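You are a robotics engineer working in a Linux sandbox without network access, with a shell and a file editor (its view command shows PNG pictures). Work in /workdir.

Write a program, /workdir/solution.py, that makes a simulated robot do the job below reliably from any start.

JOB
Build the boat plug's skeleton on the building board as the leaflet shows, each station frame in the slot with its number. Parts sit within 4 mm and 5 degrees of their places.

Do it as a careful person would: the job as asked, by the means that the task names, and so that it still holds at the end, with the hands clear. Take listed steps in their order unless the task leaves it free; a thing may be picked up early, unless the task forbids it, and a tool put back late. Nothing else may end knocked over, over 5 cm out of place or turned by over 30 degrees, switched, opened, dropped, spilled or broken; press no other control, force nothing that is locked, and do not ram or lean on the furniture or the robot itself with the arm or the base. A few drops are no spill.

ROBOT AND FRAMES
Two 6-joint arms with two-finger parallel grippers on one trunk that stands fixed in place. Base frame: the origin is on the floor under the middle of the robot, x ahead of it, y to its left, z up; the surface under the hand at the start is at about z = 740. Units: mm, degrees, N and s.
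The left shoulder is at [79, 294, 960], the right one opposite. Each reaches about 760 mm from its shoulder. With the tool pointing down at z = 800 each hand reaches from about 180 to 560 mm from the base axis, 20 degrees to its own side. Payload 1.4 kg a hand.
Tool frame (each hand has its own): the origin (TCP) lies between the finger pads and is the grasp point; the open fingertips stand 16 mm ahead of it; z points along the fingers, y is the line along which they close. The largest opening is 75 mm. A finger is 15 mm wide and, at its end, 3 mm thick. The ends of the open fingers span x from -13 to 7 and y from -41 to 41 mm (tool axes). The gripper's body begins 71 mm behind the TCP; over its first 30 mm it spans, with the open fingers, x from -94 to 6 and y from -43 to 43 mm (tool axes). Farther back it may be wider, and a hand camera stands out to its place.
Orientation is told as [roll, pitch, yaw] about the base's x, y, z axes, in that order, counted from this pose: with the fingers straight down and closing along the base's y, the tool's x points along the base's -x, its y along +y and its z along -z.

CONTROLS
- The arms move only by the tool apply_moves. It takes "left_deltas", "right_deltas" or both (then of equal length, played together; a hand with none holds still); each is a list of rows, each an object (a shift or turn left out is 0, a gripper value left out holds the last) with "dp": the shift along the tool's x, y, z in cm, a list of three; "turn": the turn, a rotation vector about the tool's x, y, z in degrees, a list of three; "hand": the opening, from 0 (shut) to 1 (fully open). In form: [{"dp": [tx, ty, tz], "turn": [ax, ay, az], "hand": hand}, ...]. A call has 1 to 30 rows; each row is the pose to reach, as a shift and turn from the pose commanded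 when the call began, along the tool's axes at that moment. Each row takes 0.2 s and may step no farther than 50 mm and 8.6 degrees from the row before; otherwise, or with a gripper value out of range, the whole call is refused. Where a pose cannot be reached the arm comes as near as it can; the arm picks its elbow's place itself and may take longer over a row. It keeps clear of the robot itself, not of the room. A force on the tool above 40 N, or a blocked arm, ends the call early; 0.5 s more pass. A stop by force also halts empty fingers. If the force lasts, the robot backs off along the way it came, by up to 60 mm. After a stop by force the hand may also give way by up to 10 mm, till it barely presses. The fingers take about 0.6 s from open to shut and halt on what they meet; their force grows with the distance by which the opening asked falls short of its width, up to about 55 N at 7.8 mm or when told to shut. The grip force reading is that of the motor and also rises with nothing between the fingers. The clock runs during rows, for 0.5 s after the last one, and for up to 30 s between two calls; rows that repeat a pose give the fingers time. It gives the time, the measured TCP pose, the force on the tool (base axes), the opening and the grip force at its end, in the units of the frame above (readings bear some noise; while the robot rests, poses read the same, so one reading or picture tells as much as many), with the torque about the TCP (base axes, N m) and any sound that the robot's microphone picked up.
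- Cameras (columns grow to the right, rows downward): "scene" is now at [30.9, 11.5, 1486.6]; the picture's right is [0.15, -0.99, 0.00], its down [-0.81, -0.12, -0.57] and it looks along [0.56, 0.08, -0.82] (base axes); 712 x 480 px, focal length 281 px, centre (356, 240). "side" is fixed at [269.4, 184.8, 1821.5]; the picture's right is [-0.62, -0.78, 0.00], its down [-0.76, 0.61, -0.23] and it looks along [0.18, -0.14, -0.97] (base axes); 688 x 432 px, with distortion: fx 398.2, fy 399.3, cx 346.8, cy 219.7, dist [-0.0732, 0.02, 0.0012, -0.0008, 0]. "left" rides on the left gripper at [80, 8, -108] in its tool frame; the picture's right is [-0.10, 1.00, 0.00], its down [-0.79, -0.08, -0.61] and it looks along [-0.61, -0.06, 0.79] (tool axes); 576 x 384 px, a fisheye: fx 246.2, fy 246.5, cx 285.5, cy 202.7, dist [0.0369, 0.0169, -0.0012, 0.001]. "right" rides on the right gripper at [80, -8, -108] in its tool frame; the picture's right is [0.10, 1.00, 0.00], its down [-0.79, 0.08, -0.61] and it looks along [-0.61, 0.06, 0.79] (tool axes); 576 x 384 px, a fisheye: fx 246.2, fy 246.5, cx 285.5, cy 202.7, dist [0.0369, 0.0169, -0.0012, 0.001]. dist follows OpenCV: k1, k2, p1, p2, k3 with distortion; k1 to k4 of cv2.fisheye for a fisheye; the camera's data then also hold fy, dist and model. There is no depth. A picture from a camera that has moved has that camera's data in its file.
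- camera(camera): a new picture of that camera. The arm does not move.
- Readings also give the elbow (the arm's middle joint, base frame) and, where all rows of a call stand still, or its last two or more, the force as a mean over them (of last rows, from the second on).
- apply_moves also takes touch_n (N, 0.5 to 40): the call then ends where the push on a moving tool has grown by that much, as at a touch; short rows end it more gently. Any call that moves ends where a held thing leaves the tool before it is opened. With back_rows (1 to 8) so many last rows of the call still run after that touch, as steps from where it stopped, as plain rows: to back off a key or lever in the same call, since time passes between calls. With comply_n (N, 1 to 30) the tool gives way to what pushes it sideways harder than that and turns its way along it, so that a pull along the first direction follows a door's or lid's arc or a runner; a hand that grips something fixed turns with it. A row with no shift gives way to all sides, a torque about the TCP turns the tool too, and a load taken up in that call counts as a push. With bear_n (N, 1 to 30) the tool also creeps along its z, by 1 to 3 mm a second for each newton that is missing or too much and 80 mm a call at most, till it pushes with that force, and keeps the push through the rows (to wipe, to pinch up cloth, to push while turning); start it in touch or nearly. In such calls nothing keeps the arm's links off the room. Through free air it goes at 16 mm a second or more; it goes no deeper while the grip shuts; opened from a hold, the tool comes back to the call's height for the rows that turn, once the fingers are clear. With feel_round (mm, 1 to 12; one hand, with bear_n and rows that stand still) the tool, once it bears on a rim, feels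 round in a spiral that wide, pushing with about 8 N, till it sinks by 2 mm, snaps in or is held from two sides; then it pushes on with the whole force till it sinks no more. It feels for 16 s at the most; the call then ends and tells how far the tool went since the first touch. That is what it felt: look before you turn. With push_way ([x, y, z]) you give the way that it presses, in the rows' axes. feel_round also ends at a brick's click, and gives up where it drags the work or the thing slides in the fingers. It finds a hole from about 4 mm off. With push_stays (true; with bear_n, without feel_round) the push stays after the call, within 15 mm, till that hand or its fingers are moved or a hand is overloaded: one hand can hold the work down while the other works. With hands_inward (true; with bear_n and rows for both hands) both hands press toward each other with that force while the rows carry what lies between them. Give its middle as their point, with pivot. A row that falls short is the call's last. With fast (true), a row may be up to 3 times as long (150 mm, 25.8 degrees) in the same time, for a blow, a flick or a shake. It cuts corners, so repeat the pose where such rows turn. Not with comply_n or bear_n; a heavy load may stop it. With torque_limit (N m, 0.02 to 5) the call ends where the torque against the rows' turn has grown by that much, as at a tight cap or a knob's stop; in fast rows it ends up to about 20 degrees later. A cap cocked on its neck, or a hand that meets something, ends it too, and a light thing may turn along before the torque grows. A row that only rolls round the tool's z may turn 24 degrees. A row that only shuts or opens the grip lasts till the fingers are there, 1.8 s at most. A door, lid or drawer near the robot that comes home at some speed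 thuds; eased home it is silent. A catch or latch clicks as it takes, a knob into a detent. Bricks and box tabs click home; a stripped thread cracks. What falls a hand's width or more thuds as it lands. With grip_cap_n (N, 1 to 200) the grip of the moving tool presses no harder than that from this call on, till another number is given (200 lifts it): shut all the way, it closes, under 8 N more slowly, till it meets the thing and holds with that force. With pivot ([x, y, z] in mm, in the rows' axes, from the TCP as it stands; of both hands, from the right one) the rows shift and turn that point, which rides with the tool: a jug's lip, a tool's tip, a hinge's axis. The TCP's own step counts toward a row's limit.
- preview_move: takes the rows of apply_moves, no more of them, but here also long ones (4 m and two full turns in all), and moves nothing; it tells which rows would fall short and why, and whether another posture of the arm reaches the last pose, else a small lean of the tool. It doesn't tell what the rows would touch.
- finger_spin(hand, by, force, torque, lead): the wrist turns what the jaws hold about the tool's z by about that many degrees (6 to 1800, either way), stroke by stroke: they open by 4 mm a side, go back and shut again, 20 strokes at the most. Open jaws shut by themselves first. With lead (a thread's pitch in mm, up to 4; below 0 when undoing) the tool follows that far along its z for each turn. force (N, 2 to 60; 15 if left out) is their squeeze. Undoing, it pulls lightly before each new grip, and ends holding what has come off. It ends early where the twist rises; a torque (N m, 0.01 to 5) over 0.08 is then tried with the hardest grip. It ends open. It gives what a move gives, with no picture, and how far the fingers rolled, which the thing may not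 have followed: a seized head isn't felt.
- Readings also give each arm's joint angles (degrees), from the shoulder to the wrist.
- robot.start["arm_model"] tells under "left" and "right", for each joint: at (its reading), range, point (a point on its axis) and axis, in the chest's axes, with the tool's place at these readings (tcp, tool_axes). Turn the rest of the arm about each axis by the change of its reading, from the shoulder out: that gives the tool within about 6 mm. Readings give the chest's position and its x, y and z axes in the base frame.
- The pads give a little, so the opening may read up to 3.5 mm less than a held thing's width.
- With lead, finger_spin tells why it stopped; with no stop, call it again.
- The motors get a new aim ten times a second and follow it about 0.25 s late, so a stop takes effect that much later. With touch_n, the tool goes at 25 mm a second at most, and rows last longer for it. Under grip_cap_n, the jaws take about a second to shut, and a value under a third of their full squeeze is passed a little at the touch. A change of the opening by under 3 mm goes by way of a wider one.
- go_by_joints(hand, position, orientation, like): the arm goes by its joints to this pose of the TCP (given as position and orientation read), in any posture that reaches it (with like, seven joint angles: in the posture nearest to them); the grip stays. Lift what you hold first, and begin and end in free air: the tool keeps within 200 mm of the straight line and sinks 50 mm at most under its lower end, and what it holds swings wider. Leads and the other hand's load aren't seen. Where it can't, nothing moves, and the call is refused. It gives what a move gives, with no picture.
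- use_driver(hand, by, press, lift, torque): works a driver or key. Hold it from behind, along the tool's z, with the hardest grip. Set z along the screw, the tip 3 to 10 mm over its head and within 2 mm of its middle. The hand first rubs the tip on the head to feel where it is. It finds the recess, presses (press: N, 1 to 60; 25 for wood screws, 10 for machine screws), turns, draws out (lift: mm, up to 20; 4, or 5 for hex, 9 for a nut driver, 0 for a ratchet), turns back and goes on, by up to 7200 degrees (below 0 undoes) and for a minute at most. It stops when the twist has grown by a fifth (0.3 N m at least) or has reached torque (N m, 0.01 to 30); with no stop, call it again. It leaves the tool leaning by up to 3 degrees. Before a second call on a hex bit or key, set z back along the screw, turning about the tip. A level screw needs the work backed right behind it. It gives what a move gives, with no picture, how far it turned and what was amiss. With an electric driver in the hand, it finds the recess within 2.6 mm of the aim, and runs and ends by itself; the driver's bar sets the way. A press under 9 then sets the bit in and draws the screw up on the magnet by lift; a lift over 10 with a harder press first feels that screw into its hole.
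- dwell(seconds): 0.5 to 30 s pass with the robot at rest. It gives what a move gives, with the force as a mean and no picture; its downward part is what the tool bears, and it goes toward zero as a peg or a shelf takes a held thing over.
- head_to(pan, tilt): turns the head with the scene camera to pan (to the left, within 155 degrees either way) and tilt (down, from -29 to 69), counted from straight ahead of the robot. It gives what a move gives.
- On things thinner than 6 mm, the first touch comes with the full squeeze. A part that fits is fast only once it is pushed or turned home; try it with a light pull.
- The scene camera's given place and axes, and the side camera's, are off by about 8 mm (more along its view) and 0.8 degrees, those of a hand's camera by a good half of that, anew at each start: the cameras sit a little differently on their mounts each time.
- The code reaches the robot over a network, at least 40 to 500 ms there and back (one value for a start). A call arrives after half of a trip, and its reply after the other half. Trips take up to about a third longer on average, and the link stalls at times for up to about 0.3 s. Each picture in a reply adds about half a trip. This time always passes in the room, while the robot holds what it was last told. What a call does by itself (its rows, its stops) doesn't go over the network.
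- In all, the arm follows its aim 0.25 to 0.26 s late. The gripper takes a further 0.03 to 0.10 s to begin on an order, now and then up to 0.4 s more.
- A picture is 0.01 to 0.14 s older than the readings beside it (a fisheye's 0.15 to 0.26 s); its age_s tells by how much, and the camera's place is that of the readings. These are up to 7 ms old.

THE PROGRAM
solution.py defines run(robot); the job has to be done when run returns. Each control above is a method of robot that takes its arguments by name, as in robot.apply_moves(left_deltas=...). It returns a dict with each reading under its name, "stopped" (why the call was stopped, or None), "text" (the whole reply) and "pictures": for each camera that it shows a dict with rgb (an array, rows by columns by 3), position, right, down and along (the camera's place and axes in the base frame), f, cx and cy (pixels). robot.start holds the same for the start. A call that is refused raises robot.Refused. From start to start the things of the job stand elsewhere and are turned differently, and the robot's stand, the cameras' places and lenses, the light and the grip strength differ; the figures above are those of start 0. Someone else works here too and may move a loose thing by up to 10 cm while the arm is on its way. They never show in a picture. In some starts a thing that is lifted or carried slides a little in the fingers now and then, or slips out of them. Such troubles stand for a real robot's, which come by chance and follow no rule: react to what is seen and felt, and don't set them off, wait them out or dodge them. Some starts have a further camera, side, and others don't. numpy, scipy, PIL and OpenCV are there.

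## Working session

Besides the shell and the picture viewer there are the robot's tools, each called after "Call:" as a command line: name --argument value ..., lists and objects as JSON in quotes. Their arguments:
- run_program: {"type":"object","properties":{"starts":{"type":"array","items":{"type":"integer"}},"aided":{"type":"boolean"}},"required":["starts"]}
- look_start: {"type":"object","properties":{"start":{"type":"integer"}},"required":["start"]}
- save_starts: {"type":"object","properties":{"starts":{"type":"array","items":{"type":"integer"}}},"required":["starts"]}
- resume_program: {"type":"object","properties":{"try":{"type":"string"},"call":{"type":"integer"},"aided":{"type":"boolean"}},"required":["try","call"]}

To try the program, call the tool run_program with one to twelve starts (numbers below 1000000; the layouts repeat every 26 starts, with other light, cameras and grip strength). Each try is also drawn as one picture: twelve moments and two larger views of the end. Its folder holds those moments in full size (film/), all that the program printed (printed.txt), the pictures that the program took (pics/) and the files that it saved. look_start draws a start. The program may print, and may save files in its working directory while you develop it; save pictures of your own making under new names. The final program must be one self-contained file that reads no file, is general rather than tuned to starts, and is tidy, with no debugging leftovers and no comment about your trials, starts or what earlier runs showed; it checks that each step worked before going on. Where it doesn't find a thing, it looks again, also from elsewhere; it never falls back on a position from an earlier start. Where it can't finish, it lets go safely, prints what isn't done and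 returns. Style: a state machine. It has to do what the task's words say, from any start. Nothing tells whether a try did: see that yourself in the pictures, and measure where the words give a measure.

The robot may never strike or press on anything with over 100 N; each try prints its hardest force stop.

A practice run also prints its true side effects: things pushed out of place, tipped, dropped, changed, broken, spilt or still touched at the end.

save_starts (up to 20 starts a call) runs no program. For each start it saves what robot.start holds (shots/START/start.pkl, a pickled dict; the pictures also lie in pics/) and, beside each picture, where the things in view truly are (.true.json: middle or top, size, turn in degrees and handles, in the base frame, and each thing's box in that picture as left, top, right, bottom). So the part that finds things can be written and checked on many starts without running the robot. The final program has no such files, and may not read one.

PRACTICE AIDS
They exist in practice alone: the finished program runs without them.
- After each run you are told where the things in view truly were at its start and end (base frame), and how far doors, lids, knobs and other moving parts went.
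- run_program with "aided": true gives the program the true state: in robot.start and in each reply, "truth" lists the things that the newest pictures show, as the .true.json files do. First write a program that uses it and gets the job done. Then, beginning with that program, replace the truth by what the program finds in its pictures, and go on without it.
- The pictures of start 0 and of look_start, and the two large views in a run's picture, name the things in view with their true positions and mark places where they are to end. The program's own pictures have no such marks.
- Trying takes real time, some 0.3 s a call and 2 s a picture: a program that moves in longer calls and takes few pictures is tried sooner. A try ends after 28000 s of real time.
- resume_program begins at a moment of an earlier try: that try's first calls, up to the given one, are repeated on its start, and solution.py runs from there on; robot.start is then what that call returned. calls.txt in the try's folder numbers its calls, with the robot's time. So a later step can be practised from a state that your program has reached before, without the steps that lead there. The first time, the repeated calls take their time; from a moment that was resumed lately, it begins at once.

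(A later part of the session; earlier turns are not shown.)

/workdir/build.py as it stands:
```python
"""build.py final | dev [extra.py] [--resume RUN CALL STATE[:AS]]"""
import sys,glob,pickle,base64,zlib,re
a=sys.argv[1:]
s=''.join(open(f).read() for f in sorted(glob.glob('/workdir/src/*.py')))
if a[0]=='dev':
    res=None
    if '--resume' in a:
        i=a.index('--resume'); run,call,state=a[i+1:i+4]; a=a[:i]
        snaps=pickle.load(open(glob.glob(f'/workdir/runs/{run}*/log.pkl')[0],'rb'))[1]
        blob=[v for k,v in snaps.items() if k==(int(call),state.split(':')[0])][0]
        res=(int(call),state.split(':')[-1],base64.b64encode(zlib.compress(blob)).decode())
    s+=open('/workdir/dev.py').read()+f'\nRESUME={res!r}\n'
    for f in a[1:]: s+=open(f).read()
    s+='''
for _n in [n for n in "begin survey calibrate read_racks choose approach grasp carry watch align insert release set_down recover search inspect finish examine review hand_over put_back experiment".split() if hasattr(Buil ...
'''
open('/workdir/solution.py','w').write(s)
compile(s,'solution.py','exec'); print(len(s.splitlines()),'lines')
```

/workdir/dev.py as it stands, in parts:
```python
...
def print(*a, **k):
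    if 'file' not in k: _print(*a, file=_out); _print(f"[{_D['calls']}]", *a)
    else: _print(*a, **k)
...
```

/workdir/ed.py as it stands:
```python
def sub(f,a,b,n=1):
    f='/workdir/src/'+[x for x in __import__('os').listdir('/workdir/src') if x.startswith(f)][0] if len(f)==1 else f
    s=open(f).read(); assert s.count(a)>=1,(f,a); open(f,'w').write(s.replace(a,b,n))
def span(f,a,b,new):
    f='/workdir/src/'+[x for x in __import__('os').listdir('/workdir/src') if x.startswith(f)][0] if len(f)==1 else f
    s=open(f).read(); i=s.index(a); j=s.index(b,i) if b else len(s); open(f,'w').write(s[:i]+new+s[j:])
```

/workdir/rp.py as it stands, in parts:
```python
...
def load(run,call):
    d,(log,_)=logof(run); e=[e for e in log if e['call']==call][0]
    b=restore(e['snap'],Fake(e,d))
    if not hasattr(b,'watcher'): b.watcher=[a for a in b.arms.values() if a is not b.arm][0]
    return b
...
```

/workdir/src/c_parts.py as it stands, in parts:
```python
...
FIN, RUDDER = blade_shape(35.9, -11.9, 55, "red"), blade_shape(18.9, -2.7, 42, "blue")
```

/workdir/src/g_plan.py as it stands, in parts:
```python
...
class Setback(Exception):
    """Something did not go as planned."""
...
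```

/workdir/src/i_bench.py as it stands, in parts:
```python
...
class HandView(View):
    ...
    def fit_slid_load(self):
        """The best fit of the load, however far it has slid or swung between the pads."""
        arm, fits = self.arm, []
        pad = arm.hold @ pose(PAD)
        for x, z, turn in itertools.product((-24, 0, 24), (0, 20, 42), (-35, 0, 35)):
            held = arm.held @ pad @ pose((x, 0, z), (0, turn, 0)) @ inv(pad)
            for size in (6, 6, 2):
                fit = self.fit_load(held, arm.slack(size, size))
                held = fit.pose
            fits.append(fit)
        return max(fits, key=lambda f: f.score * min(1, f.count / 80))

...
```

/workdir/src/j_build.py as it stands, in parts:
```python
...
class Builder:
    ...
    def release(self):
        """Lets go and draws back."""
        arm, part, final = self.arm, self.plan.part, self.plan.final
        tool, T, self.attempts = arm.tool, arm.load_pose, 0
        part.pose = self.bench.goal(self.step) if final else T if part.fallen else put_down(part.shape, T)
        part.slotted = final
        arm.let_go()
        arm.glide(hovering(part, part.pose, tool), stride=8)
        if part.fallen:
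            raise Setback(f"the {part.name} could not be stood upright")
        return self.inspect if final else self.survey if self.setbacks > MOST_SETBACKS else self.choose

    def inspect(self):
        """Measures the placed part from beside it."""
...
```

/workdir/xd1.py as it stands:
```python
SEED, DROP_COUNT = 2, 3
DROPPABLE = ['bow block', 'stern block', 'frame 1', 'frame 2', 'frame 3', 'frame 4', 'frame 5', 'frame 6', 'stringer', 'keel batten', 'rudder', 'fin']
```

```bash
cd /workdir && cat > h39.py <<'E'
import pickle,glob,numpy as np
np.set_printoptions(precision=2,suppress=True,linewidth=200)
C=[c for f in sorted(glob.glob('/tmp/slid_*.pkl')) for c in pickle.load(open(f,'rb'))]
rules={'80':lambda s,n:s*np.minimum(1,n/80),'sqrt':lambda s,n:s*np.sqrt(n),'60':lambda s,n:s*np.minimum(1,n/60),'s2n':lambda s,n:s*s*np.minimum(1,n/80),'excess':lambda s,n:(s-0.4)*np.minimum(1,n/80),'exsq':lambda s,n:(s-0.4)*np.sqrt(n)}
for run,c,name,R in C:
    f=R[0]
    if f[0]>=0.5: continue
    picks={}
    for k,r in rules.items():
        h=R[1:][np.argmax(r(R[1:,0],R[1:,1]))]
        picks[k]=h if h[0]>max(0.55,f[0]+0.3) else f
    slid={k:h is not f for k,h in picks.items()}
    if any(slid.values()):
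        same=all(np.abs(h[6:]-picks['80'][6:]).max()<4 for h in picks.values())
        h=picks['80']
        print(run,c,name,'first %.2f/%d'%tuple(f[:2]),'dz,dtilt',f[4:6].round(),'->','%.2f/%d'%tuple(h[:2]),h[4:6].round(),h[[6,8,10]].round(),'' if same else 'DIFFER '+str({k:('%.2f/%d'%tuple(h[:2]),h[4:6].round().tolist()) for k,h in picks.items()}))
E
python3 h39.py
```

```text
028_start26 123 stern block first 0.17/168 dz,dtilt [21. -0.] -> 0.93/144 [-1. -0.] [-14. -24.  -0.] 
028_start26 333 frame 6 first 0.29/154 dz,dtilt [ 1. -1.] -> 0.74/126 [9. 4.] [2. 8. 5.] DIFFER {'80': ('0.74/126', [9.0, 4.0]), 'sqrt': ('0.69/221', [12.0, 7.0]), '60': ('0.74/126', [9.0, 4.0]), 's2n': ('0.74/126', [9.0, 4.0]), 'excess': ('0.74/126', [9.0, 4.0]), 'exsq': ('0.69/221', [12.0, 7.0])}
028_start26 520 fin first 0.09/112 dz,dtilt [23. -1.] -> 0.84/67 [1. 0.] [ 28. -23.   1.] 
028_start28 145 frame 1 first 0.30/110 dz,dtilt [ 25. -39.] -> 0.83/150 [-11.   0.] [ -4. -21. -40.] 
028_start28 152 frame 1 first 0.12/148 dz,dtilt [ 18. -39.] -> 0.82/258 [ 5. -3.] [  7.   1. -43.] 
028_start28 155 frame 1 first 0.29/128 dz,dtilt [ -7. -32.] -> 0.83/166 [ 4. -3.] [ 19.  10. -29.] 
028_start28 158 frame 1 first 0.32/275 dz,dtilt [  0. -32.] -> 0.82/182 [6. 1.] [  2.   4. -33.] DIFFER {'80': ('0.82/182', [6.0, 1.0]), 'sqrt': ('0.81/251', [2.0, -2.0]), '60': ('0.82/182', [6.0, 1.0]), 's2n': ('0.82/182', [6.0, 1.0]), 'excess': ('0.82/182', [6.0, 1.0]), 'exsq': ('0.81/251', [2.0, -2.0])}
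028_start28 214 frame 2 first 0.20/186 dz,dtilt [14. -1.] -> 0.70/173 [1. 0.] [ -3. -12.   1.] 
028_start34 219 frame 5 first 0.08/180 dz,dtilt [ 21. -22.] -> 0.73/150 [9. 4.] [ 16. -31.  27.] 
028_start34 225 frame 5 first 0.10/182 dz,dtilt [ 18. -26.] -> 0.77/135 [4. 4.] [ 15. -36.  31.] 
028_start34 231 frame 5 first 0.21/249 dz,dtilt [ 18. -26.] -> 0.75/133 [5. 4.] [ 15. -35.  31.] 
028_start34 237 frame 5 first 0.09/182 dz,dtilt [ 17. -26.] -> 0.77/133 [4. 3.] [ 16. -34.  31.] 
028_start34 243 frame 5 first 0.09/184 dz,dtilt [ 18. -26.] -> 0.76/134 [4. 3.] [ 16. -35.  31.] 
028_start34 249 frame 5 first 0.09/179 dz,dtilt [ 17. -26.] -> 0.74/132 [3. 3.] [ 16. -35.  31.] DIFFER {'80': ('0.74/132', [3.0, 3.0]), 'sqrt': ('0.71/146', [2.0, -2.0]), '60': ('0.74/132', [3.0, 3.0]), 's2n': ('0.74/132', [3.0, 3.0]), 'excess': ('0.74/132', [3.0, 3.0]), 'exsq': ('0.74/132', [3.0, 3.0])}
028_start35 108 frame 1 first 0.31/174 dz,dtilt [19.  0.] -> 0.70/181 [6. 3.] [ -8. -12.   3.] 
028_start35 142 frame 2 first 0.34/210 dz,dtilt [ 5. -1.] -> 0.69/193 [-1. -1.] [-2. -5.  0.] 
028_start35 538 fin first 0.08/113 dz,dtilt [26. -0.] -> 0.91/86 [ 2. -0.] [ -2. -24.  -1.] 
028_start36 253 frame 2 first 0.32/601 dz,dtilt [1. 0.] -> 0.76/594 [ 1. -1.] [ 2. -0. -1.] 
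028_start37 215 frame 3 first 0.15/258 dz,dtilt [ 18. -24.] -> 0.83/144 [-2. -1.] [ 12. -46.  24.] 
028_start37 221 frame 3 first 0.15/240 dz,dtilt [27. -8.] -> 0.78/137 [-3. -3.] [ 19. -44.  10.] 
028_start37 227 frame 3 first 0.14/240 dz,dtilt [ 22. -14.] -> 0.78/152 [-1.  0.] [ 17. -41.  16.] 
028_start37 233 frame 3 first 0.10/235 dz,dtilt [ 18. -18.] -> 0.81/151 [0. 0.] [ 17. -39.  20.] 
028_start37 239 frame 3 first 0.11/233 dz,dtilt [ 16. -18.] -> 0.79/151 [-0.  1.] [ 17. -39.  21.] 
028_start37 245 frame 3 first 0.17/270 dz,dtilt [ 14. -21.] -> 0.80/143 [0. 0.] [ 18. -37.  23.] 
028_start37 251 frame 3 first 0.15/278 dz,dtilt [ 11. -19.] -> 0.78/146 [-0.  1.] [ 20. -34.  22.] 
028_start37 257 frame 3 first 0.13/260 dz,dtilt [ 10. -20.] -> 0.76/157 [0. 1.] [ 20. -34.  23.] 
030_start28 90 frame 1 first 0.48/130 dz,dtilt [-0.  0.] -> 0.79/125 [4. 2.] [ 5. -0.  2.] 
030_start28 121 frame 2 first 0.07/191 dz,dtilt [24. -4.] -> 0.79/124 [0. 2.] [ 25. -32.   5.] 
030_start28 222 frame 3 first 0.42/299 dz,dtilt [3. 1.] -> 0.86/282 [4. 1.] [ 3. -1. -0.] 
030_start28 272 frame 4 first 0.27/202 dz,dtilt [ 20. -31.] -> 0.77/211 [-2.  1.] [-11. -24. -32.] 
030_start32 507 rudder first 0.17/72 dz,dtilt [ 23. -55.] -> 0.70/91 [  6. -42.] [  5. -16. -14.] DIFFER {'80': ('0.70/91', [6.0, -42.0]), 'sqrt': ('0.70/91', [6.0, -42.0]), '60': ('0.73/76', [1.0, -36.0]), 's2n': ('0.73/76', [1.0, -36.0]), 'excess': ('0.73/76', [1.0, -36.0]), 'exsq': ('0.97/42', [-1.0, -8.0])}
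030_start32 535 rudder first 0.10/76 dz,dtilt [   8. -119.] -> 0.71/79 [  2. -91.] [  6.  -8. -29.] 
030_start32 553 rudder first 0.40/82 dz,dtilt [   7. -119.] -> 0.75/79 [  5. -72.] [ -3.  -2. -48.] 
030_start34 87 frame 1 first 0.46/138 dz,dtilt [-0.  0.] -> 0.46/138 [-0.  0.] [ 0. -0.  0.] DIFFER {'80': ('0.46/138', [-0.0, 0.0]), 'sqrt': ('0.46/138', [-0.0, 0.0]), '60': ('0.77/71', [-1.0, 1.0]), 's2n': ('0.77/71', [-1.0, 1.0]), 'excess': ('0.77/71', [-1.0, 1.0]), 'exsq': ('0.46/138', [-0.0, 0.0])}
030_start34 374 stringer first 0.35/53 dz,dtilt [-1.  0.] -> 0.72/104 [3. 0.] [-34.  13.  -0.] 
030_start34 485 rudder first 0.35/88 dz,dtilt [-0.  0.] -> 0.86/79 [2. 1.] [2. 2. 1.] 
030_start38 209 frame 2 first 0.03/196 dz,dtilt [31. -5.] -> 0.80/124 [3. 3.] [ 18. -50.   7.] 
030_start38 340 frame 6 first 0.34/174 dz,dtilt [-1. -1.] -> 0.72/176 [4. 2.] [1. 5. 3.] 
030_start38 358 frame 6 first 0.40/189 dz,dtilt [-0. -0.] -> 0.70/190 [5. 3.] [2. 4. 3.] DIFFER {'80': ('0.70/190', [5.0, 3.0]), 'sqrt': ('0.40/189', [-0.0, -0.0]), '60': ('0.70/190', [5.0, 3.0]), 's2n': ('0.70/190', [5.0, 3.0]), 'excess': ('0.70/190', [5.0, 3.0]), 'exsq': ('0.70/190', [5.0, 3.0])}
030_start38 537 fin first 0.05/93 dz,dtilt [23. -0.] -> 0.85/34 [2. 0.] [43. -8.  0.] 
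030_start40 139 frame 1 first 0.21/239 dz,dtilt [1. 2.] -> 0.65/240 [ 1. -0.] [ 2. -1.  2.] 
030_start40 218 frame 3 first 0.13/266 dz,dtilt [36.  1.] -> 0.73/142 [3. 3.] [ 16. -43.   3.] 
030_start40 242 frame 3 first 0.22/208 dz,dtilt [39. -6.] -> 0.71/218 [ 2. -1.] [-17. -34.  -7.] 
030_start40 313 frame 4 first 0.37/240 dz,dtilt [1. 0.] -> 0.68/179 [11.  4.] [ 2. 10.  4.] DIFFER {'80': ('0.68/179', [11.0, 4.0]), 'sqrt': ('0.37/240', [1.0, 0.0]), '60': ('0.68/179', [11.0, 4.0]), 's2n': ('0.68/179', [11.0, 4.0]), 'excess': ('0.68/179', [11.0, 4.0]), 'exsq': ('0.37/240', [1.0, 0.0])}
030_start41 139 stern block first 0.47/150 dz,dtilt [23. -2.] -> 0.94/143 [-1. -0.] [  1. -25.  -1.] 
030_start41 240 frame 3 first 0.16/219 dz,dtilt [36. -1.] -> 0.81/152 [2. 2.] [  9. -46.   3.] 
030_start42 257 frame 4 first 0.32/265 dz,dtilt [ 30. -19.] -> 0.77/170 [0. 1.] [-40.  -7.  22.] 
030_start43 402 frame 6 first 0.42/197 dz,dtilt [1. 1.] -> 0.73/174 [0. 0.] [-2. -0. -0.] 
030_start44 358 frame 6 first 0.47/165 dz,dtilt [-1.  1.] -> 0.78/150 [3. 4.] [4. 1. 4.] 
030_start44 457 stringer first 0.35/152 dz,dtilt [ 7. -3.] -> 0.74/140 [-0.  0.] [-0.  1. -4.] 
030_start44 547 rudder first 0.39/76 dz,dtilt [1. 0.] -> 0.86/75 [1. 0.] [ 2.  0. -0.] 
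030_start45 284 frame 4 first 0.03/180 dz,dtilt [38. -1.] -> 0.75/149 [1. 0.] [ 15. -46.   2.] 
030_start45 397 stringer first 0.43/113 dz,dtilt [ 5. -2.] -> 0.85/90 [ 1. -1.] [ 0.  2. -3.] 
030_start45 403 stringer first 0.44/104 dz,dtilt [ 4. -0.] -> 0.75/99 [ 4. -1.] [-0.  3. -2.] 
030_start45 406 stringer first 0.35/101 dz,dtilt [ 5. -0.] -> 0.73/111 [-1.  0.] [ 0.  1. -4.] 
032_start72 262 frame 4 first 0.12/197 dz,dtilt [25. -5.] -> 0.68/211 [ 1. -0.] [-15. -20.   5.] 
032_start72 305 frame 5 first 0.20/178 dz,dtilt [16. -5.] -> 0.68/162 [ 1. -0.] [-10. -13.   5.] 
032_start72 517 keel batten first 0.18/161 dz,dtilt [ 3. -3.] -> 0.72/131 [-0. -1.] [ 1. -2. -2.] DIFFER {'80': ('0.72/131', [-0.0, -1.0]), 'sqrt': ('0.69/216', [4.0, -1.0]), '60': ('0.72/131', [-0.0, -1.0]), 's2n': ('0.72/131', [-0.0, -1.0]), 'excess': ('0.72/131', [-0.0, -1.0]), 'exsq': ('0.69/216', [4.0, -1.0])}
032_start72 710 fin first 0.16/177 dz,dtilt [ 4. -1.] -> 0.72/175 [ 5. -1.] [2. 0. 0.] 
032_start73 235 frame 2 first 0.21/249 dz,dtilt [43. -3.] -> 0.81/211 [-1.  4.] [-17. -41.  -7.] 
032_start73 258 frame 2 first 0.11/241 dz,dtilt [28.  1.] -> 0.75/174 [-5.  4.] [  4. -35.  -7.] 
032_start73 371 frame 3 first 0.46/225 dz,dtilt [5. 1.] -> 0.92/189 [5. 1.] [ 2. -1. -0.] 
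032_start74 106 frame 1 first 0.12/161 dz,dtilt [25. -1.] -> 0.69/164 [ 0. -1.] [ -3. -25.   0.] 
032_start74 159 frame 1 first 0.41/114 dz,dtilt [-0.  1.] -> 0.75/104 [-3.  4.] [ 1. -0. -5.] 
032_start74 462 stringer first 0.37/158 dz,dtilt [ 4. -2.] -> 0.75/154 [0. 0.] [ 1.  1. -2.] 
032_start75 388 frame 5 first 0.21/173 dz,dtilt [ 18. -13.] -> 0.71/150 [-3.  8.] [ -4. -21. -21.] DIFFER {'80': ('0.71/150', [-3.0, 8.0]), 'sqrt': ('0.69/181', [2.0, -2.0]), '60': ('0.71/150', [-3.0, 8.0]), 's2n': ('0.71/150', [-3.0, 8.0]), 'excess': ('0.71/150', [-3.0, 8.0]), 'exsq': ('0.70/173', [2.0, -2.0])}
032_start75 407 frame 5 first 0.37/174 dz,dtilt [-2.  0.] -> 0.83/238 [5. 3.] [4. 5. 4.] 
032_start75 453 frame 6 first 0.48/199 dz,dtilt [1. 0.] -> 0.80/212 [4. 3.] [1. 3. 3.] 
032_start75 588 rudder first 0.15/80 dz,dtilt [28. -0.] -> 0.85/68 [ 2. -0.] [  0. -27.  -3.] 
032_start76 192 frame 1 first 0.36/382 dz,dtilt [ 2. -1.] -> 0.75/390 [ 1. -1.] [-2. -1. -0.] 
032_start76 267 frame 3 first 0.40/243 dz,dtilt [ 6. -1.] -> 0.76/246 [1. 1.] [-4. -4.  2.] 
032_start76 512 keel batten first 0.41/252 dz,dtilt [0. 0.] -> 0.71/211 [20. 24.] [ 10.  21. -24.] DIFFER {'80': ('0.71/211', [20.0, 24.0]), 'sqrt': ('0.71/256', [4.0, 1.0]), '60': ('0.71/211', [20.0, 24.0]), 's2n': ('0.71/211', [20.0, 24.0]), 'excess': ('0.71/211', [20.0, 24.0]), 'exsq': ('0.71/256', [4.0, 1.0])}
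032_start77 301 frame 4 first 0.19/160 dz,dtilt [36.  3.] -> 0.70/180 [-2.  0.] [-33. -21.  -3.] 
032_start77 434 stringer first 0.45/167 dz,dtilt [-0.  0.] -> 0.78/153 [2. 1.] [ 1.  3. -0.] 
032_start77 523 rudder first 0.29/89 dz,dtilt [23. -0.] -> 0.75/69 [-11.  42.] [-30. -18.  44.] DIFFER {'80': ('0.75/69', [-11.0, 42.0]), 'sqrt': ('0.97/53', [1.0, -0.0]), '60': ('0.97/53', [1.0, -0.0]), 's2n': ('0.97/53', [1.0, -0.0]), 'excess': ('0.97/53', [1.0, -0.0]), 'exsq': ('0.98/52', [1.0, -0.0])}
032_start77 554 rudder first 0.45/63 dz,dtilt [  2. -90.] -> 0.81/68 [  4. -77.] [ -2.  -2. -13.] 
032_start78 189 frame 2 first 0.29/288 dz,dtilt [19. -1.] -> 0.62/264 [ 0. -0.] [ -6. -18.  -0.] 
032_start78 443 frame 6 first 0.44/152 dz,dtilt [ 1. -0.] -> 0.76/147 [-3. -1.] [-6. -1. -0.] 
032_start78 566 rudder first 0.50/105 dz,dtilt [-1.  0.] -> 0.81/93 [0. 1.] [1. 2. 1.] 
032_start79 135 frame 1 first 0.30/183 dz,dtilt [ 2. -1.] -> 0.69/191 [5. 2.] [-2.  7. -4.] 
032_start79 349 frame 6 first 0.48/141 dz,dtilt [ 1. -1.] -> 0.84/140 [5. 2.] [2. 3. 3.] DIFFER {'80': ('0.84/140', [5.0, 2.0]), 'sqrt': ('0.80/185', [4.0, 3.0]), '60': ('0.84/140', [5.0, 2.0]), 's2n': ('0.84/140', [5.0, 2.0]), 'excess': ('0.84/140', [5.0, 2.0]), 'exsq': ('0.80/185', [4.0, 3.0])}
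032_start81 127 frame 1 first 0.46/113 dz,dtilt [-0.  1.] -> 0.79/106 [4. 1.] [5. 0. 1.] 
032_start81 520 rudder first 0.41/90 dz,dtilt [0. 0.] -> 0.72/87 [-0.  0.] [ 2. -0. -0.] 
032_start82 304 frame 4 first 0.15/292 dz,dtilt [20. -7.] -> 0.78/305 [1. 1.] [-17. -12.   8.] 
032_start82 354 frame 5 first 0.29/285 dz,dtilt [15.  1.] -> 0.63/253 [1. 0.] [ -3. -14.   0.] 
032_start82 587 rudder first 0.16/88 dz,dtilt [23.  0.] -> 0.92/64 [1. 0.] [  6. -24.   1.] 
```

```bash
cd /workdir && python3 - <<'E'
exec(open('ed.py').read())
sub('i','return max(fits, key=lambda f: f.score * min(1, f.count / 80))','return max(fits, key=lambda f: (f.score - 0.4) * math.sqrt(f.count))')
sub('j','''        """Lets go and draws back."""
''','''        """Lets go and draws back. A blade that has given trouble needs a close look: on its back it looks upright."""
''')
sub('j','''            raise Setback(f"the {part.name} could not be stood upright")
''','''            raise Setback(f"the {part.name} could not be stood upright")
        if part.shape in (FIN, RUDDER) and part.failed_entries and not final:
            self.leads.append(part)
''')
E
awk 'length>120' src/*.py; python3 build.py dev --resume 032_start77 612 recover; sed -n 1,30p runs/032_start77/calls.txt | head -3; grep -n "^ *612\b\|^ *613\b" runs/032_start77/calls.txt | cut -c1-150
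```

```text
2636 lines
1 3.5 s apply_moves
2 4.5 s apply_moves
3 7.4 s apply_moves
612:612 1415.5 s camera
613:613 1417.7 s apply_moves
```

Call:
resume_program --try "032_start77" --call 612 --aided true

```text
start 77: the program ran to its end; ended at 1684 s after 118 calls; force stops 0; side effects: none; picture: runs/033_start77/film.png
truly, at the start (base frame, mm): first station frame middle [540.0, -395.0, 782.0], turned -90.0 degrees; second station frame middle [540.0, 245.0, 786.0], turned -90.0 degrees; third station frame middle [540.0, -445.0, 789.0], turned -90.0 degrees; fourth station frame middle [540.0, 345.0, 789.0], turned -90.0 degrees; fifth station frame middle [540.0, -345.0, 788.0], turned -90.0 degrees; sixth station frame middle [540.0, 295.0, 784.0], turned -90.0 degrees; stern block middle [340.0, 245.0, 773.0], turned 35.0 degrees; bow block middle [393.0, -271.0, 773.0], turned -117.0 degrees; curved stringer middle [376.0, -20.0, 747.0], turned -89.0 degrees; curved stringer middle [312.0, -22.0, 747.0], turned -92.0 degrees; keel fin middle [349.0, -441.0, 767.0], turned -103.0 degrees; rudder middle [519.0, 409.0, 761.0], turned -113.0 degrees; keel batten middle [429.0, 10.0, 760.0], turned -91.0 degrees
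truly, at the end (base frame, mm): first station frame middle [540.0, 85.0, 791.0], turned -90.0 degrees; second station frame middle [540.0, 31.0, 795.0], turned -90.0 degrees; third station frame middle [540.0, -23.0, 798.0], turned -90.0 degrees; fourth station frame middle [540.0, -77.0, 798.0], turned -90.0 degrees; fifth station frame middle [540.0, -130.0, 797.0], turned -90.0 degrees; sixth station frame middle [540.0, -185.0, 793.0], turned -90.0 degrees; stern block middle [540.0, 133.0, 791.0], turned -90.0 degrees; bow block middle [540.0, -243.0, 791.0], turned -90.0 degrees; curved stringer middle [497.0, -50.0, 806.0], turned 93.0 degrees; curved stringer middle [582.0, -52.0, 806.0], turned -93.0 degrees; keel fin middle [540.0, -56.0, 866.0], turned -90.0 degrees; rudder middle [540.0, 92.0, 846.0], turned -90.0 degrees; keel batten middle [540.0, -51.0, 831.0], turned -90.0 degrees
[730] The skeleton is built.
[730] calls 730 pics 35 real 323
```

```bash
cd /workdir; grep -n "Setback\|PINPOINT\|plan \|FINAL" runs/033_start77/dev.txt | cut -c1-220
```

```text
5:    replan left 23.3 RELAY [293 227 762][ 2 40 92]
19:    PINPOINT rudder 17 144 best [0.9  0.58 0.55 0.54] (array([287.53, 217.8 , 761.34]), array([ 0., -1.,  0.]), 'TRUTH rudder est-true [-1.3 -0.4  2.3] tilt 90 89.9 yaw -0.6')
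29:    plan rudder left 30.4 RELAY [288 215 765][  0  40 -90] [391 295 764][  0 -50  61]
50:    PINPOINT rudder 17 96 best [0.9  0.9  0.58 0.58] (array([392.69, 299.51, 762.31]), array([-0.,  0.,  1.]), 'TRUTH rudder est-true [-0.6 -0.4  1.3] tilt 0 0.4 yaw -0.1')
52:    plan rudder left 8.1 final [396 305 766][ 0 20 60] [541  90 851][-1 20 90]
98:    >>>> FINAL rudder [ 0.78 -1.85 -0.18  0.25  1.54 -0.04]
104:    plan fin right 4.7 final [ 353 -454  780][   0   20 -103] [545 -67 880][ -2  20 -90]
136:    >>>> FINAL fin [ 0.33 -0.51  0.32  0.13  0.35  0.62]
```

```bash
cd /workdir && sed -i 's/^SEED, DROP_COUNT = 2, 3/SEED, DROP_COUNT = 3, 3/' xd1.py && python3 build.py dev xd.py xd1.py
```

```text
2662 lines
```

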